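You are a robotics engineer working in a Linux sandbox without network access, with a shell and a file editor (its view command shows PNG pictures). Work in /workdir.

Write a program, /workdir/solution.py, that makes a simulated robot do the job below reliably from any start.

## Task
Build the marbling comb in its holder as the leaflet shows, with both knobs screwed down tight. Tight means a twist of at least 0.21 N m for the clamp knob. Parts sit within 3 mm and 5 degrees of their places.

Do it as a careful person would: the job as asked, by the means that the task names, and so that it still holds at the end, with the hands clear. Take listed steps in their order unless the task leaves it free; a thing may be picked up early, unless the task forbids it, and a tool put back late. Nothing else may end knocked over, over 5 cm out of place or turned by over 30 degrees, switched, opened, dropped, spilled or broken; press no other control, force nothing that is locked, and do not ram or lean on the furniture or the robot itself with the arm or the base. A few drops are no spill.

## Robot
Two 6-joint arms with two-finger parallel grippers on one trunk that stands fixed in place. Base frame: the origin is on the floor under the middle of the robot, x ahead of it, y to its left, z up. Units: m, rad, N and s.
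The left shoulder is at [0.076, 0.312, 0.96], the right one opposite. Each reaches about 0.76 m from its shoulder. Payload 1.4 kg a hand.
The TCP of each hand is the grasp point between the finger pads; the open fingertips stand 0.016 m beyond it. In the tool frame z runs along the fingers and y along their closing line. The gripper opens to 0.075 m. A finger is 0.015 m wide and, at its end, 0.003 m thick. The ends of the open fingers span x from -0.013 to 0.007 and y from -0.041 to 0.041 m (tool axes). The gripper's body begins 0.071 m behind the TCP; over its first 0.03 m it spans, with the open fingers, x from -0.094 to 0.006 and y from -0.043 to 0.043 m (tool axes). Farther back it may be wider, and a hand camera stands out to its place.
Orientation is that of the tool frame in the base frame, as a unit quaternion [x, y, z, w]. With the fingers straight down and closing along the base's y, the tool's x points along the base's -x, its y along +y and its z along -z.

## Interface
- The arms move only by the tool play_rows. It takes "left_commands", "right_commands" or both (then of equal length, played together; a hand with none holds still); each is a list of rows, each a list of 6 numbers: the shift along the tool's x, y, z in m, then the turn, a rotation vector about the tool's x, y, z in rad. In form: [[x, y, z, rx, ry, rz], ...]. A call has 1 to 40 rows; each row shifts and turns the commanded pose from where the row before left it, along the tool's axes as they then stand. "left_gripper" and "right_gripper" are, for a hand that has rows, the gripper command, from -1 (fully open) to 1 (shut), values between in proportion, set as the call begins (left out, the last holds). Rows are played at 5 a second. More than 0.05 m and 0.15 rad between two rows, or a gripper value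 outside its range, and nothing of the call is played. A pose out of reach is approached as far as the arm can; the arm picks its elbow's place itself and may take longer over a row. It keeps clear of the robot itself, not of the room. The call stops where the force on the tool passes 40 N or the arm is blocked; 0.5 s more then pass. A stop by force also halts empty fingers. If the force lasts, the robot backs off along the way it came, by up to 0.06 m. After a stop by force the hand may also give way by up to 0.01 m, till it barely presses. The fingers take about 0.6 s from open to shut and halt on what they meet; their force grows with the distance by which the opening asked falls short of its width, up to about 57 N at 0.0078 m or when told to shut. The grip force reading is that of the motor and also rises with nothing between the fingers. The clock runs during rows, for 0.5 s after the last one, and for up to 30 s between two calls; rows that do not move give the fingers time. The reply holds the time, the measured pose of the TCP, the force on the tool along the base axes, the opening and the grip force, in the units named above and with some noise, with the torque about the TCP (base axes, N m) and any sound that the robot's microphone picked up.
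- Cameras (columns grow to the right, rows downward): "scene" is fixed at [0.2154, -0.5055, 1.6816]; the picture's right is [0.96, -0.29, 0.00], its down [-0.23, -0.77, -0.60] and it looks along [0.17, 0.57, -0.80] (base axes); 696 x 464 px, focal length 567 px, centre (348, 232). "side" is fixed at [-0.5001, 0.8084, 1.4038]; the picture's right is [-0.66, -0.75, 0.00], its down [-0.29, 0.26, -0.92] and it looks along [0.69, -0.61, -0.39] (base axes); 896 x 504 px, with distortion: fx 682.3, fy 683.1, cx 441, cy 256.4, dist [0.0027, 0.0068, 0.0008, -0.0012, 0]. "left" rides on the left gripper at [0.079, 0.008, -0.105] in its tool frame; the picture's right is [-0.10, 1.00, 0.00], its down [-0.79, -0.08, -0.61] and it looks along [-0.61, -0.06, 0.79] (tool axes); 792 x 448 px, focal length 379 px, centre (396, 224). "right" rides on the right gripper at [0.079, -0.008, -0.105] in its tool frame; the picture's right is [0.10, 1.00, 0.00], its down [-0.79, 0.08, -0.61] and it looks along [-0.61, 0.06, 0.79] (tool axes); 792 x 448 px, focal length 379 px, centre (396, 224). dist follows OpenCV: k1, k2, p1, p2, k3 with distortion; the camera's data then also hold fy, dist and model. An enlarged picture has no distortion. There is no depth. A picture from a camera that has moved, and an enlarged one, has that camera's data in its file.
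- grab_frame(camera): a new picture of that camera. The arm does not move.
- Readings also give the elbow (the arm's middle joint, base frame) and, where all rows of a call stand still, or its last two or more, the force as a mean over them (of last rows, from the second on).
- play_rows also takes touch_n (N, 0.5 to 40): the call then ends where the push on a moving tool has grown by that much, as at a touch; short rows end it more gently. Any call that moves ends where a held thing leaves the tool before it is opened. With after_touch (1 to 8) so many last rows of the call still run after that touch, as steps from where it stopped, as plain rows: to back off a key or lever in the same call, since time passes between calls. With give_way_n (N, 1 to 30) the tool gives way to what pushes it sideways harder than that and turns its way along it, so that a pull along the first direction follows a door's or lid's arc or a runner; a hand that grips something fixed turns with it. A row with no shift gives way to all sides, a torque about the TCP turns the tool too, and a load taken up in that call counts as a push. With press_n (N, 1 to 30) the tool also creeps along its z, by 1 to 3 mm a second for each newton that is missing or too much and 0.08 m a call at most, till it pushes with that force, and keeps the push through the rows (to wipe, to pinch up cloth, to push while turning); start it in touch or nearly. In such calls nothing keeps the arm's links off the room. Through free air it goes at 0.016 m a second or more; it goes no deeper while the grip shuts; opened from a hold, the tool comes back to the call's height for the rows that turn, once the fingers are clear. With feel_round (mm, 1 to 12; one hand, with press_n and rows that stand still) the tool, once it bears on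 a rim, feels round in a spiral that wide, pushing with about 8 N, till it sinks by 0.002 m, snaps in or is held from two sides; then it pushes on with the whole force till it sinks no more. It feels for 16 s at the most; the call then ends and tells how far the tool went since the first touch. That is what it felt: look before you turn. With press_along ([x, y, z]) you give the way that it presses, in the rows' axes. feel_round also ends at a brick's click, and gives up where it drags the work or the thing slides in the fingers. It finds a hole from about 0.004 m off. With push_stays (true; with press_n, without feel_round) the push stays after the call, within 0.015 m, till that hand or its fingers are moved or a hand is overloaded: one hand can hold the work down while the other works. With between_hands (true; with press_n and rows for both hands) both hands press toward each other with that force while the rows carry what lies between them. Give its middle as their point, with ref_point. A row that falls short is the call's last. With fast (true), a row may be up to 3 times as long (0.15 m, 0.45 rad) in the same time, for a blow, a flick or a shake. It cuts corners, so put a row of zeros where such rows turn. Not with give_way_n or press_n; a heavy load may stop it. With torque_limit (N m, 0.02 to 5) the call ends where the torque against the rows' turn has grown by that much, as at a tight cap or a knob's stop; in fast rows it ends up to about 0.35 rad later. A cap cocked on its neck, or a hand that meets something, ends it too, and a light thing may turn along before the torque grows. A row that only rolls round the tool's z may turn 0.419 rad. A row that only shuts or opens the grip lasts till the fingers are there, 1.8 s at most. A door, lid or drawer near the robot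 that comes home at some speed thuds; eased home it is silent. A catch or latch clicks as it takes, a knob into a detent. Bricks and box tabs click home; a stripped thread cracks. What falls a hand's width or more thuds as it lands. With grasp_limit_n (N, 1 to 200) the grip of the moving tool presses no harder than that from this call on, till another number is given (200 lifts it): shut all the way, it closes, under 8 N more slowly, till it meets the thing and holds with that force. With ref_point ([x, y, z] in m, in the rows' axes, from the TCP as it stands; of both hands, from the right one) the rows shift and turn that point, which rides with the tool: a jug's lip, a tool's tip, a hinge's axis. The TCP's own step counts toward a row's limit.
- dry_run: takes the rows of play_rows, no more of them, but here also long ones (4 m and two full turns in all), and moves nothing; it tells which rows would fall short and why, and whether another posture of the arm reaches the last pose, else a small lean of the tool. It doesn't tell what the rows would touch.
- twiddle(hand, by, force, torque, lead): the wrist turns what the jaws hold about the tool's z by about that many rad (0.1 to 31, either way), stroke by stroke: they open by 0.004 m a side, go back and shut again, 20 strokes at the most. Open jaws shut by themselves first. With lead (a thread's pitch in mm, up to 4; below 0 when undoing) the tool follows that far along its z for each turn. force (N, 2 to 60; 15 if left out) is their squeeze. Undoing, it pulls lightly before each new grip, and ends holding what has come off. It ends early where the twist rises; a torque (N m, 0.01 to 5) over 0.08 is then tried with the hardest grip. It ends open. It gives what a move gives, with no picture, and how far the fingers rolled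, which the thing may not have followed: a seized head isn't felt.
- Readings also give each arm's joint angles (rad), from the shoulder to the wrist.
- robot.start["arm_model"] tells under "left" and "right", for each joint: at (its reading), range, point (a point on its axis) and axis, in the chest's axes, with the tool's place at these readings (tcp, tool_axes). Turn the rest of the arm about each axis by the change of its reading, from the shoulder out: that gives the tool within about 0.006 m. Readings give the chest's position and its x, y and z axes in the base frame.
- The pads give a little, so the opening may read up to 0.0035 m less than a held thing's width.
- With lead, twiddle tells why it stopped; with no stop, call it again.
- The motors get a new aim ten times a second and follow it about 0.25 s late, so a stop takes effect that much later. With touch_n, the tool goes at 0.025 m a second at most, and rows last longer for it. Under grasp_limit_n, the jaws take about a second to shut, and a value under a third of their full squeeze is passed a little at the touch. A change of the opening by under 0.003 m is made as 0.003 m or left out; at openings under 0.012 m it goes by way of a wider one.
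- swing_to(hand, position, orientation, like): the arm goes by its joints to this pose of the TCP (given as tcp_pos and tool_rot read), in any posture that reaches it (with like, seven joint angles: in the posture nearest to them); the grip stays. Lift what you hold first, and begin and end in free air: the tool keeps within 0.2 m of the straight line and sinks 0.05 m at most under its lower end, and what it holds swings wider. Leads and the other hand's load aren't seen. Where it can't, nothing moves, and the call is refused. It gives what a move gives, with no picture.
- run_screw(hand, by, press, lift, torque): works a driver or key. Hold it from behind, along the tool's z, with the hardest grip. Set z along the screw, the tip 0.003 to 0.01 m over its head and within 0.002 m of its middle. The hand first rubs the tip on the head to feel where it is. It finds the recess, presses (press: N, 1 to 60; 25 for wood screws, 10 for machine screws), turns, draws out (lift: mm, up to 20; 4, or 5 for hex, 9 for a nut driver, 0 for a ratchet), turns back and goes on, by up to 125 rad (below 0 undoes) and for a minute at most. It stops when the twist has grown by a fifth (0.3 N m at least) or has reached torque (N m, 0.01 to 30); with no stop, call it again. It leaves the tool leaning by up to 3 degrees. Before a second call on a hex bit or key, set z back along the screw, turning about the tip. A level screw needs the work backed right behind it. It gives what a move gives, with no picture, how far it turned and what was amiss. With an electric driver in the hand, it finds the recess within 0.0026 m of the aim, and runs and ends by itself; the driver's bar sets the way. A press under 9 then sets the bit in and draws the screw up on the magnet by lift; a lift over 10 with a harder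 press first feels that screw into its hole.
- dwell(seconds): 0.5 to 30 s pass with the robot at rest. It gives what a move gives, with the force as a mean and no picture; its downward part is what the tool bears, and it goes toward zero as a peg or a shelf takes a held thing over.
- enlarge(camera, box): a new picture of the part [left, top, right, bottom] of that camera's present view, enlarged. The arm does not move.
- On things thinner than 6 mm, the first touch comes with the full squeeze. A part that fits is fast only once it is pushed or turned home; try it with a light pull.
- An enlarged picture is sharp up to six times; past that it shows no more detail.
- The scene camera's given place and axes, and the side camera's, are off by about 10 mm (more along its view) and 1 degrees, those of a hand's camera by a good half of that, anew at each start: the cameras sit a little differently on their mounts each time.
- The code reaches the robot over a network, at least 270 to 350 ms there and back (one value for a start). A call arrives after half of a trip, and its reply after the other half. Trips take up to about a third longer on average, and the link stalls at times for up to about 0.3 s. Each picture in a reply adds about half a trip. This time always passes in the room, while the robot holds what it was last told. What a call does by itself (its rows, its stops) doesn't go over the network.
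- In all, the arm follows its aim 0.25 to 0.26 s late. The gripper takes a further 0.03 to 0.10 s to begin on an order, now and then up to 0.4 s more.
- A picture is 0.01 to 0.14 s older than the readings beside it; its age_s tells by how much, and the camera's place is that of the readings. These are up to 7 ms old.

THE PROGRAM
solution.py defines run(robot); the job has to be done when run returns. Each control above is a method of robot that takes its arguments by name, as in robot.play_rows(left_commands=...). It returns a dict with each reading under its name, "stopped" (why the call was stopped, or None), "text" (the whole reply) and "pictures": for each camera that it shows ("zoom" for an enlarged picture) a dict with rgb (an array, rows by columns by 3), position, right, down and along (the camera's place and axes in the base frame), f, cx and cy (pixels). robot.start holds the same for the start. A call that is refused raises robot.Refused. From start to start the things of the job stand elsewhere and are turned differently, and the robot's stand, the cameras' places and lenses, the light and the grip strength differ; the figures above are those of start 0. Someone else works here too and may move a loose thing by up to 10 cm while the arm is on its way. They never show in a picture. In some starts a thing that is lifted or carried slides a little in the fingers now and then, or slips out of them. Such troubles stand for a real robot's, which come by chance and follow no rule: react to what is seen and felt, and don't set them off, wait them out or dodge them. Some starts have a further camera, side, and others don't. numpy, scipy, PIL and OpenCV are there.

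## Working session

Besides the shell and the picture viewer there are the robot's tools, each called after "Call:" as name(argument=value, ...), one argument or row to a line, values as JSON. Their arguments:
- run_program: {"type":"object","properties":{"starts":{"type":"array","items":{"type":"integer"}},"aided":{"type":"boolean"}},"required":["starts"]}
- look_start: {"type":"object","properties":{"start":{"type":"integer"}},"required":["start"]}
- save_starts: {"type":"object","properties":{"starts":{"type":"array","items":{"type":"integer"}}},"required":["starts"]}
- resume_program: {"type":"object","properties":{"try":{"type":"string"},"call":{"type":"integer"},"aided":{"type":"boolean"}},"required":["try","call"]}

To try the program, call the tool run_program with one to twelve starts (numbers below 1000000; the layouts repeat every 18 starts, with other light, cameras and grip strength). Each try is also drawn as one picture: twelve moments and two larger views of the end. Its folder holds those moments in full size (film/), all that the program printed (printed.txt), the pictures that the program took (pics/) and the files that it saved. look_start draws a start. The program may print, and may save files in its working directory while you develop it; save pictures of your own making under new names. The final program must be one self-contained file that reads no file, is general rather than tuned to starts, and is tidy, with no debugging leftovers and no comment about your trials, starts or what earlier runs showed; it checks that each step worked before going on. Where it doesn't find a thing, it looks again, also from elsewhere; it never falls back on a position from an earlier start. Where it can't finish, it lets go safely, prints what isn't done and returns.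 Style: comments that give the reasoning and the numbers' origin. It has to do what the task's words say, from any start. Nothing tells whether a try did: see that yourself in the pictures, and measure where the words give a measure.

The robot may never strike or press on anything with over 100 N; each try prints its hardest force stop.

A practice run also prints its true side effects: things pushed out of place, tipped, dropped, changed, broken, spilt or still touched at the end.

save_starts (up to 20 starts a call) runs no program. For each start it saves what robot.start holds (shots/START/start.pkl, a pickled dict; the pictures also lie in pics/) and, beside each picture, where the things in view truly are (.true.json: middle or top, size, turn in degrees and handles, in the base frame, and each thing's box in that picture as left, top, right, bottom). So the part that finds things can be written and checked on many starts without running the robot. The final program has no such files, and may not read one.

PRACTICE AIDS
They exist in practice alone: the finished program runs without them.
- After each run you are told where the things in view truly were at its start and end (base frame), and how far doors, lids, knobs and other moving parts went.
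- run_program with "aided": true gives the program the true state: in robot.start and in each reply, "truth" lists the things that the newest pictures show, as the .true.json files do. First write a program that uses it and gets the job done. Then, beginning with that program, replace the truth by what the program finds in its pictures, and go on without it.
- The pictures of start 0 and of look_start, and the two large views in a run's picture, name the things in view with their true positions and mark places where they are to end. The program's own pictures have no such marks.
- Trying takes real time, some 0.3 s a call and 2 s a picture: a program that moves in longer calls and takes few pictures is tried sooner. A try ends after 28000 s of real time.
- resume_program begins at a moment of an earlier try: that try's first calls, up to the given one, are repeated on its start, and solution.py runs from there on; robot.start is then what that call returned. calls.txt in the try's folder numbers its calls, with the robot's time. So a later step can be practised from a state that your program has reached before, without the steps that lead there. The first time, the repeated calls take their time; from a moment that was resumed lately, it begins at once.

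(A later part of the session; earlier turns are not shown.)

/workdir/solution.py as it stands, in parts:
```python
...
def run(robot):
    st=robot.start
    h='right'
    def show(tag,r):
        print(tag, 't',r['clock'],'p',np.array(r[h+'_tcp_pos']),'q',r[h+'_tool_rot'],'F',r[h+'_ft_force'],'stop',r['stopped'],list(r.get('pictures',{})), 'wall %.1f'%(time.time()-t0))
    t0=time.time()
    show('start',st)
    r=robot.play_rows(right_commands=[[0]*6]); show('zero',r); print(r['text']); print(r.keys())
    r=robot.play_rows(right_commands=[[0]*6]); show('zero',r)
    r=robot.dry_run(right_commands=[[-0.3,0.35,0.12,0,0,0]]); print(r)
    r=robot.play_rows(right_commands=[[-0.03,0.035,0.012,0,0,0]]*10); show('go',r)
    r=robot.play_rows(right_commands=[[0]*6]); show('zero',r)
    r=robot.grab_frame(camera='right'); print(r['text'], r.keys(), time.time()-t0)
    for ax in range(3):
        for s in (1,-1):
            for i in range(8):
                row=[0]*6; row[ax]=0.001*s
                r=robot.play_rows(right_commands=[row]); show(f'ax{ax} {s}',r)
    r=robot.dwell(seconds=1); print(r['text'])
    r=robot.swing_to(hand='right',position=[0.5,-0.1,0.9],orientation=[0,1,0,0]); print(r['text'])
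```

View /workdir/runs/003_start0/pics/007_right.png

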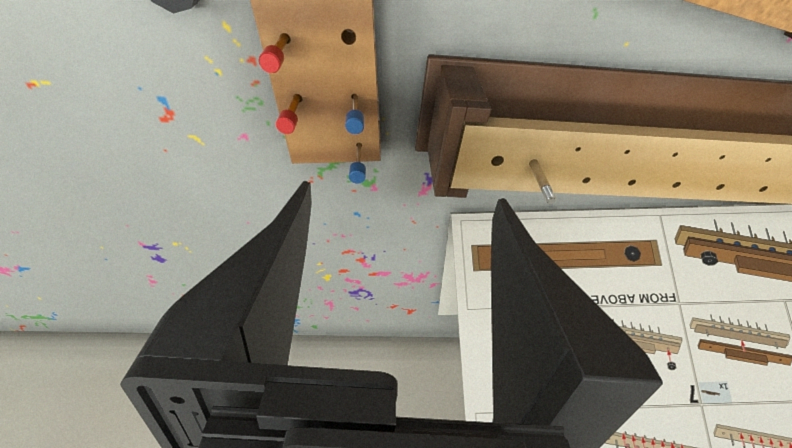

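```bash
cd /workdir; cat > dev/common.py <<'EOF'
import numpy as np, pickle, json, glob, cv2
from PIL import Image
from scipy.spatial.transform import Rotation as Rot
np.set_printoptions(precision=4, suppress=True, linewidth=170)
def load_start(s): return pickle.load(open(f'/workdir/shots/{s}/start.pkl','rb'))
def truth(s):
    T={}
    for f in glob.glob(f'/workdir/shots/{s}/pics/*.true.json'):
        for t in json.load(open(f))['things']:
            T[(t['name'],tuple(t['centre']))]=t
    return list(T.values())
def load_pic(path):
    path=path.replace('.png','')
    d=json.load(open(path+'.json'))
    for k in ('position','right','down','along'): d[k]=np.array(d[k])
    d['rgb']=np.array(Image.open(path+'.png').convert('RGB'))
    return d
def proj(p,X):
    X=np.asarray(X,float)-p['position']
    z=X@p['along']
    return np.stack([p['cx']+p['f']*(X@p['right'])/z,p['cy']+p.get('fy',p['f'])*(X@p['down'])/z],-1)
def rect(p,z,x0=0.25,x1=0.85,y0=-0.55,y1=0.55,res=0.002):
    xs=np.arange(x1,x0,-res); ys=np.arange(y1,y0,-res)
    X=np.stack(np.broadcast_arrays(xs[:,None],ys[None,:],z),-1)
    uv=proj(p,X).astype(np.float32)
    return cv2.remap(p['rgb'],uv[...,0]-0.5,uv[...,1]-0.5,cv2.INTER_LINEAR)
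def montage(ims,n,path):
    h=max(i.shape[0] for i in ims); w=max(i.shape[1] for i in ims)
    W=np.zeros((h*((len(ims)+n-1)//n),w*n,3),np.uint8)
    for j,i in enumerate(ims):
        if i.ndim==2: i=np.dstack([i]*3)
        W[(j//n)*h:(j//n)*h+i.shape[0],(j%n)*w:(j%n)*w+i.shape[1]]=i
    Image.fromarray(W).save(path)
EOF
cat > dev/t1.py <<'EOF'
from common import *
ims=[]
for s in range(18):
    d=load_start(s); im=rect(d['pictures']['scene'],0.78).copy()
    for x in (0.3,0.4,0.5,0.6,0.7,0.8):
        r=int((0.85-x)/0.002); cv2.line(im,(0,r),(20,r),(255,0,0),1); cv2.putText(im,str(x),(22,r+4),0,0.4,(255,0,0))
        for y in np.arange(-0.5,0.6,0.1): cv2.circle(im,(int(round((0.55-y)/0.002)),r),1,(255,0,0) if abs(y)>0.01 else (0,0,255),-1)
    cv2.putText(im,str(s),(500,20),0,0.7,(0,255,0),2)
    ims.append(im)
montage(ims,3,'../v/a.png')
EOF
cd dev; python3 t1.py
```

```text
(no output)
```

View /workdir/v/a.png

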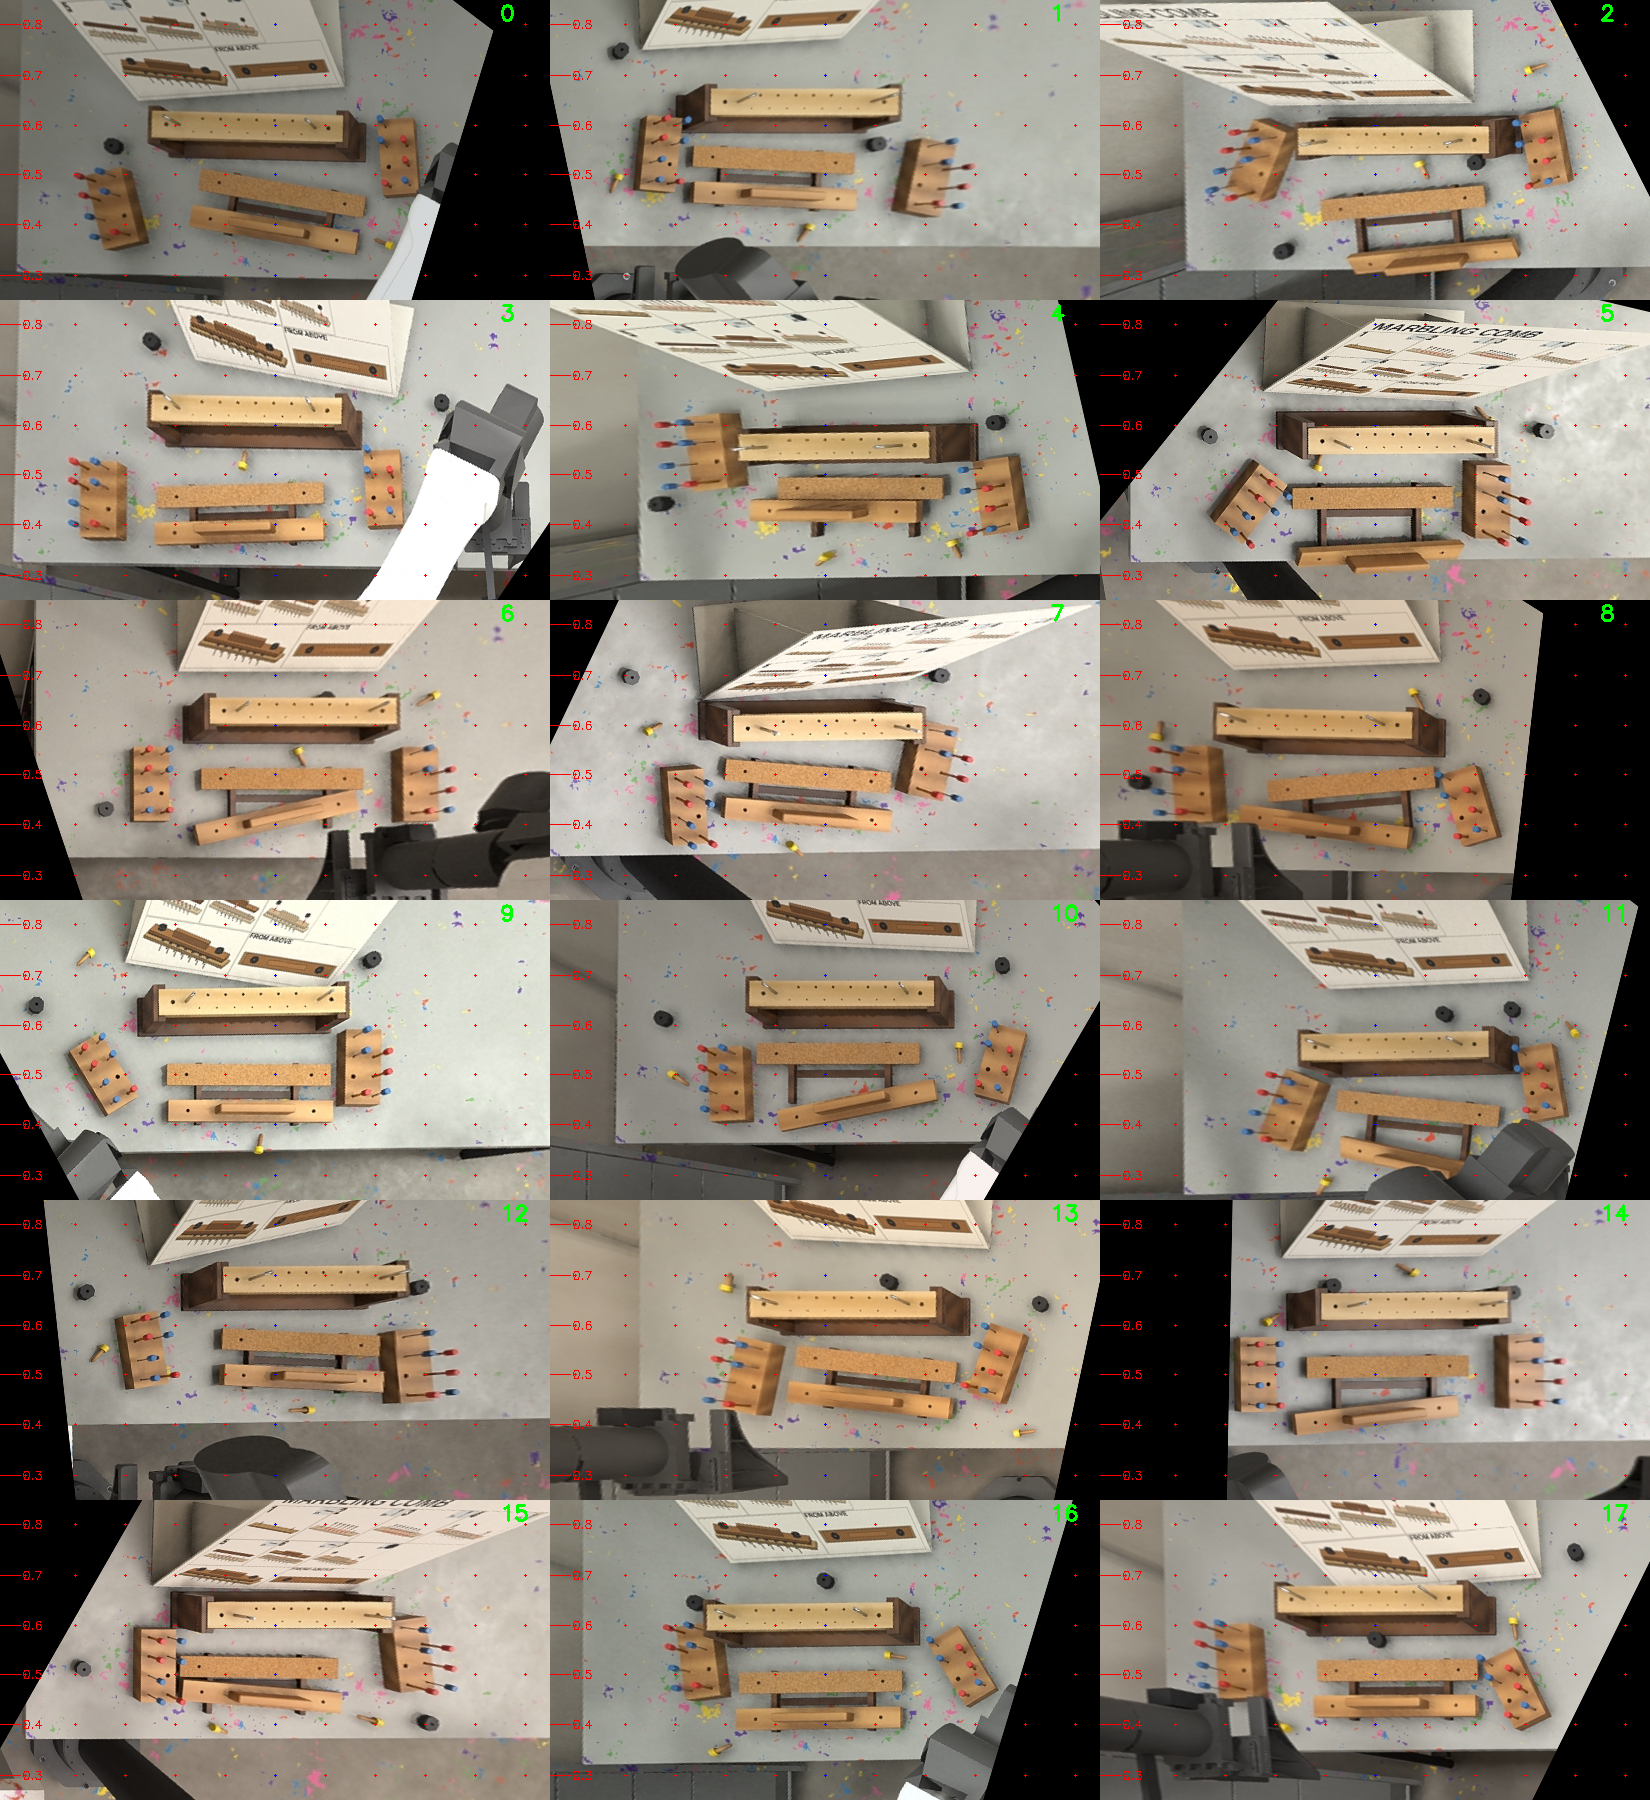

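```bash
cd /workdir; cat > dev/lib0.py <<'EOF'
import numpy as np, time, pickle
from scipy.spatial.transform import Rotation as Rot
np.set_printoptions(precision=4, suppress=True, linewidth=170)
def unit(v): return np.asarray(v,float)/np.linalg.norm(v)
def rotv(v): return Rot.from_rotvec(v).as_matrix()
def logr(R): return Rot.from_matrix(R).as_rotvec()
def tool_frame(heading,tilt):
    d=np.array([np.cos(heading),np.sin(heading),0]); up=np.array([0,0,1.])
    z=np.sin(tilt)*d-np.cos(tilt)*up; x=-np.cos(tilt)*d-np.sin(tilt)*up
    return np.column_stack([x,np.cross(z,x),z])
BASE={'left':np.array([0.06,0.3,0.96]),'right':np.array([0.06,-0.3,0.96])}
def ik(hand,p,R):
    w=p-0.1663*R[:,2]-0.044*R[:,0]-BASE[hand]
    az=np.arctan2(w[1],w[0]); M=rotv([0,0,-az])@R
    z=M[:,2]; side=np.arcsin(z[1]); pitch=np.arctan2(z[0],-z[2])
    r=np.hypot(w[0],w[1])-0.02-0.074*np.sin(pitch); h=w[2]+0.074*np.cos(pitch)
    d=np.hypot(r,h); a,b=0.264,0.25224
    if d>a+b: return None,d
    inner=np.arccos((a*a+b*b-d*d)/(2*a*b)); q2=np.arctan2(r,h)-np.arccos((a*a+d*d-b*b)/(2*a*d))
    q4=np.pi-inner+0.24017; q5=np.pi/2-pitch-q2-(q4-np.pi/2)
    x0=np.array([-np.cos(pitch),0,-np.sin(pitch)]); y0=np.cross(z,x0)
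    roll=np.arctan2(M[:,0]@y0,M[:,0]@x0)
    s=1 if hand=='right' else -1
    return np.array([s*az,q2,0,q4,q5,np.pi/2-s*side,s*roll]),d
class Arm:
    def __init__(s,robot,hand):
        s.robot=robot; s.h=hand; s.take(robot.start); s.cp=s.p.copy(); s.cR=s.R.copy(); s.log=[]
    def take(s,r):
        h=s.h; s.r=r; s.p=np.array(r[h+'_tcp_pos']); s.R=Rot.from_quat(r[h+'_tool_rot']).as_matrix(); s.q=np.array(r[h+'_joint angles'])
    def rows(s,p,R,step=0.03,turn=0.12,n=None):
        w=logr(s.cR.T@R)
        n=n or max(1,int(np.ceil(max(np.linalg.norm(p-s.cp)/step,np.linalg.norm(w)/turn))))
        rows=[];Rk=s.cR
        for k in range(n):
            rows.append(list(map(float,np.r_[Rk.T@(p-s.cp)/n,w/n]))); Rk=Rk@rotv(w/n)
        return rows
    def go(s,p,R=None,grip=None,hold=0,step=0.03,turn=0.12,n=None,tag='',**kw):
        p=np.array(p,float); R=s.cR if R is None else R
        rows=s.rows(p,R,step,turn,n)+[[0]*6]*hold
        if grip is not None: kw[s.h+'_gripper']=grip
        r=s.robot.play_rows(**{s.h+'_commands':rows},**kw)
        s.cp=p; s.cR=R; s.take(r)
        print(tag,s.h,'t',r['clock'],'cmd',p,'err mm',((s.p-p)*1000).round(1),'deg',np.degrees(logr(s.R@R.T)).round(1),'F',r[s.h+'_ft_force'],'q',s.q,'op',r[s.h+'_opening'],r['stopped'] or '')
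        return r
    def pic(s):
        return s.robot.grab_frame(camera=s.h)['pictures'][s.h]
EOF
cat > dev/e1.py <<'EOF'
def run(robot):
    t0=time.time()
    a=Arm(robot,'right')
    print('ik',ik('right',a.p,a.R),a.q)
    p=np.array([0.56,-0.10,0.90]); hd=np.arctan2(0.2,0.5); R=tool_frame(hd,np.radians(45))
    print('ik',ik('right',p,R))
    a.go(p,R); a.go(p); a.go(p); print('ik',ik('right',a.p,a.R),a.q)
    a.pic()
    for ax in range(3):
        for sg in (1,-1):
            for i in range(6):
                d=np.zeros(3); d[ax]=0.001*sg
                a.go(a.cp+d,tag=f'ax{ax} {sg}')
    for ax in range(3):
        for sg in (1,-1):
            d=np.zeros(3); d[ax]=0.02*sg
            a.go(a.cp+d,tag=f'AX{ax} {sg}',n=2); a.go(a.cp)
    print('wall',time.time()-t0,t0)
EOF
cat dev/lib0.py dev/e1.py > solution.py
```

```text
(no output)
```

Call:
run_program(
  starts=[0,1,2,3],
)

```text
start 0: the program ran to its end; ended at 59 s after 52 calls; force stops 0; side effects: none; picture: runs/004_start0/film.png
truly, at the start (base frame, m): thin pin middle [0.361, 0.327, 0.774], turned 105.0 degrees; thick pin middle [0.371, 0.288, 0.774], turned 105.0 degrees; thin pin middle [0.399, 0.337, 0.774], turned 105.0 degrees; guide peg middle [0.594, 0.235, 0.751], turned 132.0 degrees; thick pin middle [0.439, 0.348, 0.774], turned 105.0 degrees; thin pin middle [0.448, 0.309, 0.774], turned 105.0 degrees; thick pin middle [0.477, 0.358, 0.774], turned 105.0 degrees; thin pin middle [0.487, 0.319, 0.774], turned 105.0 degrees; thick pin middle [0.479, -0.228, 0.774], turned 96.0 degrees; thin pin middle [0.484, -0.267, 0.774], turned 96.0 degrees; guide peg middle [0.37, -0.21, 0.746], turned -20.0 degrees; thick pin middle [0.523, -0.265, 0.774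], turned 96.0 degrees; thin pin middle [0.559, -0.219, 0.774], turned 96.0 degrees; thick pin middle [0.563, -0.261, 0.774], turned 96.0 degrees; thin pin middle [0.6, -0.217, 0.774], turned 96.0 degrees; cork strip middle [0.464, -0.007, 0.754], turned -98.0 degrees
truly, at the end (base frame, m): thin pin middle [0.361, 0.327, 0.774], turned 105.0 degrees; thick pin middle [0.371, 0.288, 0.774], turned 105.0 degrees; thin pin middle [0.399, 0.337, 0.774], turned 105.0 degrees; guide peg middle [0.594, 0.235, 0.751], turned 132.0 degrees; thick pin middle [0.439, 0.348, 0.774], turned 105.0 degrees; thin pin middle [0.448, 0.309, 0.774], turned 105.0 degrees; thick pin middle [0.477, 0.358, 0.774], turned 105.0 degrees; thin pin middle [0.487, 0.319, 0.774], turned 105.0 degrees; thick pin middle [0.479, -0.228, 0.774], turned 96.0 degrees; thin pin middle [0.484, -0.267, 0.774], turned 96.0 degrees; guide peg middle [0.37, -0.21, 0.746], turned -20.0 degrees; thick pin middle [0.523, -0.265, 0.774], turned 96.0 degrees; thin pin middle [0.559, -0.219, 0.774], turned 96.0 degrees; thick pin middle [0.563, -0.261, 0.774], turned 96.0 degrees; thin pin middle [0.6, -0.217, 0.774], turned 96.0 degrees; cork strip middle [0.464, -0.007, 0.754], turned -98.0 degrees
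ght t 42.8 cmd [ 0.56  -0.1    0.902] err mm [-0.7 -0.5  0.6] deg [ 0.1  0.1 -0.1] F [-0.6, -1.0, -0.1] q [0.38  0.56  0.    1.573 0.225 1.571 0.   ] op 0.0749 
ax2 -1 right t 43.8 cmd [ 0.56  -0.1    0.901] err mm [-0.2 -0.2  1.2] deg [ 0.1 -0.  -0. ] F [0.5, 0.6, 0.7] q [0.38  0.56  0.    1.574 0.222 1.571 0.   ] op 0.0749 
ax2 -1 right t 44.9 cmd [ 0.56 -0.1   0.9 ] err mm [-0.3 -0.3  1.1] deg [ 0.1 -0.  -0. ] F [0.1, -0.8, 0.2] q [0.38  0.562 0.    1.578 0.218 1.571 0.   ] op 0.0749 
AX0 1 right t 46.1 cmd [ 0.58 -0.1   0.9 ] err mm [1.2 0.2 1.1] deg [ 0.2 -0.3 -0. ] F [-1.9, -0.7, 0.4] q [ 0.365  0.635  0.     1.463  0.255  1.56  -0.01 ] op 0.0749 
 right t 47.1 cmd [ 0.58 -0.1   0.9 ] err mm [1.3 0.2 1.2] deg [ 0.2 -0.3 -0. ] F [-1.5, -0.4, 0.5] q [ 0.365  0.635  0.     1.463  0.255  1.56  -0.009] op 0.0749 
AX0 -1 right t 48.4 cmd [ 0.56 -0.1   0.9 ] err mm [-0.4 -0.8 -2. ] deg [-0.2  0.3  0.1] F [1.6, 0.1, 0.1] q [ 0.379  0.567  0.     1.578  0.216  1.567 -0.003] op 0.0749 
 right t 49.4 cmd [ 0.56 -0.1   0.9 ] err mm [-0.5 -0.8 -2.2] deg [-0.2  0.3  0.2] F [2.3, 0.8, -0.7] q [ 0.379  0.567  0.     1.578  0.216  1.567 -0.003] op 0.0749 
AX1 1 right t 50.6 cmd [ 0.56 -0.08  0.9 ] err mm [0.2 0.1 0.1] deg [ 0.1 -0.2  0.3] F [-2.0, -0.5, -0.4] q [0.419 0.592 0.    1.538 0.223 1.595 0.026] op 0.0749 
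 right t 51.8 cmd [ 0.56 -0.08  0.9 ] err mm [0.4 0.5 0. ] deg [ 0.1 -0.2  0.3] F [0.0, -0.4, -1.0] q [0.421 0.593 0.    1.534 0.225 1.595 0.024] op 0.0749 
AX1 -1 right t 53.1 cmd [ 0.56 -0.1   0.9 ] err mm [-0.7 -0.3 -1.1] deg [-0.1  0.3 -0.1] F [1.8, 0.1, 0.4] q [0.38  0.565 0.    1.578 0.218 1.571 0.002] op 0.0749 
 right t 54.1 cmd [ 0.56 -0.1   0.9 ] err mm [-0.8 -0.3 -1.4] deg [-0.1  0.3 -0.1] F [0.8, -0.7, 0.0] q [0.38  0.567 0.    1.578 0.218 1.573 0.002] op 0.0749 
AX2 1 right t 55.4 cmd [ 0.56 -0.1   0.92] err mm [-0.5 -1.4 -1.9] deg [ 0.1 -0.  -0. ] F [0.3, -0.1, -0.3] q [0.379 0.541 0.    1.539 0.278 1.569 0.   ] op 0.0749 
 right t 56.5 cmd [ 0.56 -0.1   0.92] err mm [-0.2 -1.2 -1.2] deg [ 0.1 -0.  -0. ] F [-0.3, -0.1, -1.1] q [0.379 0.541 0.    1.538 0.279 1.569 0.   ] op 0.0749 
AX2 -1 right t 57.8 cmd [ 0.56 -0.1   0.9 ] err mm [-0.4 -0.9  0.5] deg [ 0.1 -0.1 -0.1] F [-0.2, -1.4, 0.6] q [0.379 0.56  0.    1.583 0.213 1.571 0.   ] op 0.0749 
 right t 58.8 cmd [ 0.56 -0.1   0.9 ] err mm [-0.5 -0.9  0.5] deg [ 0.1 -0.1 -0.1] F [-0.2, 0.6, 0.8] q [0.379 0.56  0.    1.583 0.213 1.571 0.   ] op 0.0749 
wall 153.90885162353516 1798471730.8737009

start 1: the program ran to its end; ended at 60 s after 52 calls; force stops 0; side effects: none; picture: runs/004_start1/film.png
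truly, at the start (base frame, m): thin pin middle [0.478, 0.35, 0.774], turned 85.0 degrees; thick pin middle [0.474, 0.31, 0.774], turned 85.0 degrees; thin pin middle [0.518, 0.346, 0.774], turned 85.0 degrees; guide peg middle [0.477, 0.409, 0.746], turned 66.0 degrees; thick pin middle [0.559, 0.343, 0.774], turned 85.0 degrees; thin pin middle [0.554, 0.303, 0.774], turned 85.0 degrees; thick pin middle [0.597, 0.339, 0.774], turned 85.0 degrees; thin pin middle [0.594, 0.299, 0.774], turned 85.0 degrees; thick pin middle [0.432, -0.198, 0.774], turned 79.0 degrees; thin pin middle [0.426, -0.236, 0.774], turned 79.0 degrees; guide peg middle [0.373, 0.009, 0.746], turned 62.0 degrees; thick pin middle [0.464, -0.246, 0.774], turned 79.0 degrees; thin pin middle [0.512, -0.213, 0.774], turned 79.0 degrees; thick pin middle [0.503, -0.254, 0.774], turned 79.0 degrees; thin pin middle [0.552, -0.222, 0.774], turned 79.0 degrees; cork strip middle [0.526, 0.084, 0.754], turned -93.0 degrees
truly, at the end (base frame, m): thin pin middle [0.478, 0.35, 0.774], turned 85.0 degrees; thick pin middle [0.474, 0.31, 0.774], turned 85.0 degrees; thin pin middle [0.518, 0.346, 0.774], turned 85.0 degrees; guide peg middle [0.477, 0.409, 0.746], turned 66.0 degrees; thick pin middle [0.559, 0.343, 0.774], turned 85.0 degrees; thin pin middle [0.554, 0.303, 0.774], turned 85.0 degrees; thick pin middle [0.597, 0.339, 0.774], turned 85.0 degrees; thin pin middle [0.594, 0.299, 0.774], turned 85.0 degrees; thick pin middle [0.432, -0.198, 0.774], turned 79.0 degrees; thin pin middle [0.426, -0.236, 0.774], turned 79.0 degrees; guide peg middle [0.373, 0.009, 0.746], turned 62.0 degrees; thick pin middle [0.464, -0.246, 0.774], turned 79.0 degrees; thin pin middle [0.512, -0.213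, 0.774], turned 79.0 degrees; thick pin middle [0.503, -0.254, 0.774], turned 79.0 degrees; thin pin middle [0.552, -0.222, 0.774], turned 79.0 degrees; cork strip middle [0.526, 0.084, 0.754], turned -93.0 degrees
 
ax2 -1 right t 43.6 cmd [ 0.56  -0.1    0.902] err mm [-1.  -0.3 -0.1] deg [ 0.   0.1 -0.2] F [0.5, -0.9, 0.6] q [0.38  0.559 0.    1.576 0.222 1.573 0.003] op 0.075 
ax2 -1 right t 44.6 cmd [ 0.56  -0.1    0.901] err mm [-0.4  0.4  0.7] deg [ 0.   0.  -0.2] F [0.6, 0.8, -0.3] q [0.382 0.56  0.    1.578 0.218 1.573 0.003] op 0.075 
ax2 -1 right t 45.7 cmd [ 0.56 -0.1   0.9 ] err mm [-0.4 -0.3  0.3] deg [ 0.1  0.1 -0.2] F [-1.2, -0.3, -0.1] q [0.38  0.564 0.    1.578 0.216 1.573 0.003] op 0.075 
AX0 1 right t 47.0 cmd [ 0.58 -0.1   0.9 ] err mm [ 0.6  0.2 -0.3] deg [ 0.2 -0.2 -0.3] F [-1.5, -1.3, -0.4] q [ 0.365  0.634  0.     1.47   0.248  1.56  -0.007] op 0.075 
 right t 48.1 cmd [ 0.58 -0.1   0.9 ] err mm [ 1.1  0.5 -0.4] deg [ 0.2 -0.2 -0.3] F [-2.4, -0.4, -0.7] q [ 0.365  0.635  0.     1.468  0.248  1.56  -0.007] op 0.075 
AX0 -1 right t 49.4 cmd [ 0.56 -0.1   0.9 ] err mm [-0.3 -0.5 -1.2] deg [0.1 0.2 0.1] F [0.7, 0.5, 0.6] q [ 0.379  0.565  0.     1.58   0.215  1.567 -0.002] op 0.075 
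 right t 50.5 cmd [ 0.56 -0.1   0.9 ] err mm [-0.4 -0.5 -1.4] deg [0.1 0.2 0.1] F [1.0, 0.3, -1.3] q [ 0.379  0.565  0.     1.58   0.215  1.567 -0.002] op 0.075 
AX1 1 right t 51.7 cmd [ 0.56 -0.08  0.9 ] err mm [ 0.1 -0.5  1.1] deg [ 0.2 -0.3  0.1] F [-1.3, -1.3, -0.4] q [0.419 0.588 0.    1.539 0.223 1.595 0.028] op 0.075 
 right t 52.8 cmd [ 0.56 -0.08  0.9 ] err mm [ 0.1 -0.4  1.2] deg [ 0.2 -0.3  0.1] F [-1.1, 0.1, 0.7] q [0.419 0.588 0.    1.539 0.223 1.595 0.026] op 0.075 
AX1 -1 right t 54.1 cmd [ 0.56 -0.1   0.9 ] err mm [-1.8 -0.4 -0.8] deg [-0.   0.2 -0.2] F [1.9, 1.3, -0.5] q [0.38  0.56  0.    1.585 0.213 1.573 0.003] op 0.075 
 right t 55.3 cmd [ 0.56 -0.1   0.9 ] err mm [-1.8 -0.5 -1.1] deg [-0.   0.2 -0.2] F [1.5, 1.0, -0.6] q [0.38  0.562 0.    1.585 0.213 1.574 0.005] op 0.075 
AX2 1 right t 56.5 cmd [ 0.56 -0.1   0.92] err mm [-1.1  0.  -0.8] deg [ 0.   0.  -0.2] F [-0.5, 0.1, -1.2] q [0.382 0.539 0.    1.538 0.279 1.573 0.003] op 0.075 
 right t 57.6 cmd [ 0.56 -0.1   0.92] err mm [-1.   0.  -0.9] deg [ 0.   0.  -0.2] F [0.7, 0.1, 0.1] q [0.382 0.539 0.    1.538 0.278 1.573 0.003] op 0.075 
AX2 -1 right t 58.9 cmd [ 0.56 -0.1   0.9 ] err mm [-0.2 -0.2  2.1] deg [ 0.1 -0.1 -0.2] F [1.0, 0.4, 0.9] q [0.38  0.56  0.    1.578 0.215 1.573 0.003] op 0.075 
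 right t 60.0 cmd [ 0.56 -0.1   0.9 ] err mm [-0.5 -0.4  1.3] deg [ 0.1 -0.1 -0.2] F [-0.2, 1.0, -0.1] q [0.38  0.56  0.    1.58  0.215 1.573 0.003] op 0.075 
wall 150.67722940444946 1798471709.707637

start 2: the program ran to its end; ended at 57 s after 52 calls; force stops 0; side effects: none; picture: runs/004_start2/film.png
truly, at the start (base frame, m): thin pin middle [0.481, 0.295, 0.774], turned 67.0 degrees; thick pin middle [0.466, 0.258, 0.774], turned 67.0 degrees; thin pin middle [0.518, 0.28, 0.774], turned 67.0 degrees; guide peg middle [0.503, -0.067, 0.746], turned 113.0 degrees; thick pin middle [0.557, 0.264, 0.774], turned 67.0 degrees; thin pin middle [0.54, 0.227, 0.774], turned 67.0 degrees; thick pin middle [0.592, 0.249, 0.774], turned 67.0 degrees; thin pin middle [0.577, 0.212, 0.774], turned 67.0 degrees; thick pin middle [0.485, -0.317, 0.774], turned 100.0 degrees; thin pin middle [0.493, -0.355, 0.774], turned 100.0 degrees; guide peg middle [0.714, -0.304, 0.746], turned -160.0 degrees; thick pin middle [0.532, -0.35, 0.774], turned 100.0 degrees; thin pin middle [0.565, -0.302, 0.774], turned 100.0 degrees; thick pin middle [0.571, -0.343, 0.774], turned 100.0 degrees; thin pin middle [0.605, -0.296, 0.774], turned 100.0 degrees; cork strip middle [0.438, -0.031, 0.754], turned -85.0 degrees
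truly, at the end (base frame, m): thin pin middle [0.481, 0.295, 0.774], turned 67.0 degrees; thick pin middle [0.466, 0.258, 0.774], turned 67.0 degrees; thin pin middle [0.518, 0.28, 0.774], turned 67.0 degrees; guide peg middle [0.503, -0.067, 0.746], turned 113.0 degrees; thick pin middle [0.557, 0.264, 0.774], turned 67.0 degrees; thin pin middle [0.54, 0.227, 0.774], turned 67.0 degrees; thick pin middle [0.592, 0.249, 0.774], turned 67.0 degrees; thin pin middle [0.577, 0.212, 0.774], turned 67.0 degrees; thick pin middle [0.485, -0.317, 0.774], turned 100.0 degrees; thin pin middle [0.493, -0.355, 0.774], turned 100.0 degrees; guide peg middle [0.714, -0.304, 0.746], turned -160.0 degrees; thick pin middle [0.532, -0.35, 0.774], turned 100.0 degrees; thin pin middle [0.565, -0.302, 0.774], turned 100.0 degrees; thick pin middle [0.571, -0.343, 0.774], turned 100.0 degrees; thin pin middle [0.605, -0.296, 0.774], turned 100.0 degrees; cork strip middle [0.438, -0.031, 0.754], turned -85.0 degrees
-1 right t 41.2 cmd [ 0.56  -0.1    0.902] err mm [-1.  -0.6  0.6] deg [ 0.1 -0.  -0. ] F [0.6, -0.2, 1.2] q [0.379 0.557 0.    1.578 0.22  1.569 0.002] op 0.0749 
ax2 -1 right t 42.2 cmd [ 0.56  -0.1    0.901] err mm [-0.7 -0.7  0.2] deg [ 0.1 -0.  -0. ] F [-1.3, -1.3, 0.2] q [0.379 0.56  0.    1.58  0.218 1.569 0.002] op 0.0749 
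ax2 -1 right t 43.2 cmd [ 0.56 -0.1   0.9 ] err mm [-0.7 -1.   0.6] deg [ 0.1 -0.  -0. ] F [0.0, -0.7, 0.3] q [0.379 0.56  0.    1.585 0.211 1.569 0.002] op 0.0749 
AX0 1 right t 44.4 cmd [ 0.58 -0.1   0.9 ] err mm [-1.3  0.   1.2] deg [ 0.3 -0.3 -0. ] F [-1.9, -1.2, -0.7] q [ 0.365  0.625  0.     1.478  0.246  1.559 -0.009] op 0.0749 
 right t 45.5 cmd [ 0.58 -0.1   0.9 ] err mm [-1.3 -0.1  1.4] deg [ 0.3 -0.3 -0.1] F [-1.6, 0.3, 0.0] q [ 0.365  0.625  0.     1.478  0.246  1.559 -0.009] op 0.0749 
AX0 -1 right t 46.7 cmd [ 0.56 -0.1   0.9 ] err mm [-1.5 -0.9 -1.8] deg [0.1 0.2 0.2] F [2.3, 0.2, -0.3] q [ 0.379  0.564  0.     1.587  0.211  1.564 -0.003] op 0.0749 
 right t 47.7 cmd [ 0.56 -0.1   0.9 ] err mm [-1.6 -0.8 -2. ] deg [0.1 0.2 0.2] F [2.0, 0.2, 0.5] q [ 0.379  0.564  0.     1.587  0.211  1.564 -0.003] op 0.0749 
AX1 1 right t 49.0 cmd [ 0.56 -0.08  0.9 ] err mm [-0.4  0.7  0.3] deg [ 0.3 -0.2  0.3] F [-0.8, -1.2, -1.3] q [0.421 0.59  0.    1.539 0.223 1.593 0.026] op 0.0749 
 right t 50.0 cmd [ 0.56 -0.08  0.9 ] err mm [-0.2  1.1  0.3] deg [ 0.2 -0.2  0.4] F [-0.7, -0.9, -0.5] q [0.421 0.59  0.    1.538 0.223 1.593 0.026] op 0.0749 
AX1 -1 right t 51.2 cmd [ 0.56 -0.1   0.9 ] err mm [-0.9  1.4 -1.7] deg [0.  0.2 0.1] F [1.7, 1.2, 0.0] q [0.384 0.567 0.    1.578 0.215 1.571 0.003] op 0.0749 
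 right t 52.2 cmd [ 0.56 -0.1   0.9 ] err mm [-0.9  1.3 -1.8] deg [0.  0.2 0.1] F [1.1, 1.1, 0.4] q [0.384 0.567 0.    1.578 0.215 1.573 0.003] op 0.0749 
AX2 1 right t 53.5 cmd [ 0.56 -0.1   0.92] err mm [ 0.2  0.3 -2.3] deg [ 0.1 -0.  -0. ] F [-1.4, -0.9, -0.5] q [0.38  0.545 0.    1.534 0.278 1.571 0.002] op 0.0749 
 right t 54.5 cmd [ 0.56 -0.1   0.92] err mm [ 0.3  0.2 -2.1] deg [0.1 0.1 0.1] F [0.1, 0.3, -0.1] q [0.38  0.545 0.    1.534 0.278 1.569 0.002] op 0.0749 
AX2 -1 right t 55.7 cmd [ 0.56 -0.1   0.9 ] err mm [-1.2  0.2  0.6] deg [ 0.2 -0.   0.1] F [-0.1, -0.8, 0.4] q [0.38  0.559 0.    1.585 0.211 1.571 0.002] op 0.0749 
 right t 56.8 cmd [ 0.56 -0.1   0.9 ] err mm [-1.3  0.1  0.6] deg [ 0.2 -0.   0.1] F [0.1, -0.1, 0.0] q [0.38  0.559 0.    1.585 0.211 1.571 0.002] op 0.0749 
wall 145.0121874809265 1798471702.0150335

start 3: the program ran to its end; ended at 57 s after 52 calls; force stops 0; side effects: none; picture: runs/004_start3/film.png
truly, at the start (base frame, m): thin pin middle [0.406, 0.364, 0.774], turned 91.0 degrees; thick pin middle [0.406, 0.324, 0.774], turned 91.0 degrees; thin pin middle [0.446, 0.365, 0.774], turned 91.0 degrees; guide peg middle [0.56, 0.07, 0.746], turned -96.0 degrees; thick pin middle [0.487, 0.366, 0.774], turned 91.0 degrees; thin pin middle [0.486, 0.325, 0.774], turned 91.0 degrees; thick pin middle [0.526, 0.366, 0.774], turned 91.0 degrees; thin pin middle [0.526, 0.326, 0.774], turned 91.0 degrees; thick pin middle [0.437, -0.203, 0.774], turned 93.0 degrees; thin pin middle [0.44, -0.242, 0.774], turned 93.0 degrees; guide peg middle [0.446, -0.292, 0.746], turned -109.0 degrees; thick pin middle [0.48, -0.242, 0.774], turned 93.0 degrees; thin pin middle [0.518, -0.198, 0.774], turned 93.0 degrees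; thick pin middle [0.52, -0.24, 0.774], turned 93.0 degrees; thin pin middle [0.558, -0.196, 0.774], turned 93.0 degrees; cork strip middle [0.483, 0.071, 0.754], turned -87.0 degrees
truly, at the end (base frame, m): thin pin middle [0.406, 0.364, 0.774], turned 91.0 degrees; thick pin middle [0.406, 0.324, 0.774], turned 91.0 degrees; thin pin middle [0.446, 0.365, 0.774], turned 91.0 degrees; guide peg middle [0.56, 0.07, 0.746], turned -96.0 degrees; thick pin middle [0.487, 0.366, 0.774], turned 91.0 degrees; thin pin middle [0.486, 0.325, 0.774], turned 91.0 degrees; thick pin middle [0.526, 0.366, 0.774], turned 91.0 degrees; thin pin middle [0.526, 0.326, 0.774], turned 91.0 degrees; thick pin middle [0.437, -0.203, 0.774], turned 93.0 degrees; thin pin middle [0.44, -0.242, 0.774], turned 93.0 degrees; guide peg middle [0.446, -0.292, 0.746], turned -109.0 degrees; thick pin middle [0.48, -0.242, 0.774], turned 93.0 degrees; thin pin middle [0.518, -0.198, 0.774], turned 93.0 degrees; thick pin middle [0.52, -0.24, 0.774], turned 93.0 degrees; thin pin middle [0.558, -0.196, 0.774], turned 93.0 degrees; cork strip middle [0.483, 0.071, 0.754], turned -87.0 degrees
0.902] err mm [-1.  -0.9 -0.3] deg [-0. -0.  0.] F [1.1, 0.9, -0.4] q [0.38  0.559 0.    1.581 0.218 1.573 0.   ] op 0.0749 
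ax2 -1 right t 41.8 cmd [ 0.56  -0.1    0.901] err mm [-1.1 -0.9  0.4] deg [-0.   0.1 -0.1] F [0.6, 1.2, 0.3] q [0.38  0.559 0.    1.581 0.218 1.573 0.   ] op 0.0749 
ax2 -1 right t 42.8 cmd [ 0.56 -0.1   0.9 ] err mm [-0.6 -0.4  0.6] deg [ 0.  -0.1 -0.1] F [0.7, 1.6, 0.5] q [0.38  0.56  0.    1.583 0.213 1.573 0.   ] op 0.0749 
AX0 1 right t 44.0 cmd [ 0.58 -0.1   0.9 ] err mm [-0.4  0.1 -0.1] deg [ 0.1 -0.4 -0.1] F [-2.7, -1.2, -0.3] q [ 0.367  0.63   0.     1.477  0.244  1.562 -0.01 ] op 0.0749 
 right t 45.0 cmd [ 0.58 -0.1   0.9 ] err mm [-0.2  0.1  0.4] deg [ 0.1 -0.4 -0.1] F [-1.5, -0.6, 0.6] q [ 0.367  0.63   0.     1.475  0.246  1.562 -0.01 ] op 0.0749 
AX0 -1 right t 46.2 cmd [ 0.56 -0.1   0.9 ] err mm [-0.4 -0.3 -0.9] deg [-0.   0.1  0.3] F [2.5, 0.8, -0.5] q [ 0.38   0.565  0.     1.58   0.213  1.567 -0.003] op 0.0749 
 right t 47.3 cmd [ 0.56 -0.1   0.9 ] err mm [-0.5 -0.2 -1.2] deg [-0.1  0.2  0.3] F [1.3, -0.1, 0.2] q [ 0.38   0.565  0.     1.58   0.215  1.566 -0.005] op 0.0749 
AX1 1 right t 48.5 cmd [ 0.56 -0.08  0.9 ] err mm [ 1.1 -1.3  1. ] deg [ 0.1 -0.3  0.3] F [-1.4, -1.2, 0.7] q [0.417 0.59  0.    1.536 0.223 1.592 0.021] op 0.0749 
 right t 49.5 cmd [ 0.56 -0.08  0.9 ] err mm [ 1.1 -1.1  1.1] deg [ 0.2 -0.3  0.4] F [-1.3, 0.3, 0.7] q [0.417 0.59  0.    1.536 0.223 1.592 0.021] op 0.0749 
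AX1 -1 right t 50.7 cmd [ 0.56 -0.1   0.9 ] err mm [-0.2 -0.1 -3.2] deg [-0.1  0.1  0. ] F [1.8, 0.9, -0.1] q [0.38  0.569 0.    1.583 0.206 1.573 0.   ] op 0.0749 
 right t 51.7 cmd [ 0.56 -0.1   0.9 ] err mm [-0.2 -0.2 -3.4] deg [-0.1  0.1  0. ] F [1.0, 1.5, 0.2] q [0.38  0.569 0.    1.583 0.206 1.573 0.   ] op 0.0749 
AX2 1 right t 53.0 cmd [ 0.56 -0.1   0.92] err mm [ 1.4 -1.2 -3.5] deg [-0.  -0.1  0. ] F [-0.3, 0.1, -0.6] q [ 0.377  0.546  0.     1.539  0.269  1.569 -0.003] op 0.0749 
 right t 54.1 cmd [ 0.56 -0.1   0.92] err mm [ 1.5 -1.2 -3.3] deg [ 0.  -0.2 -0.1] F [0.5, 0.2, -1.0] q [ 0.377  0.546  0.     1.539  0.269  1.571 -0.003] op 0.0749 
AX2 -1 right t 55.4 cmd [ 0.56 -0.1   0.9 ] err mm [ 0.7 -0.6 -0.2] deg [-0.  -0.1  0. ] F [-1.3, -0.9, 0.5] q [ 0.379  0.565  0.     1.58   0.211  1.571 -0.002] op 0.0749 
 right t 56.4 cmd [ 0.56 -0.1   0.9 ] err mm [ 0.6 -0.6 -1. ] deg [-0. -0.  0.] F [-0.5, -1.1, -0.2] q [ 0.379  0.565  0.     1.578  0.211  1.571 -0.002] op 0.0749 
wall 147.11116456985474 1798471722.2085607
```

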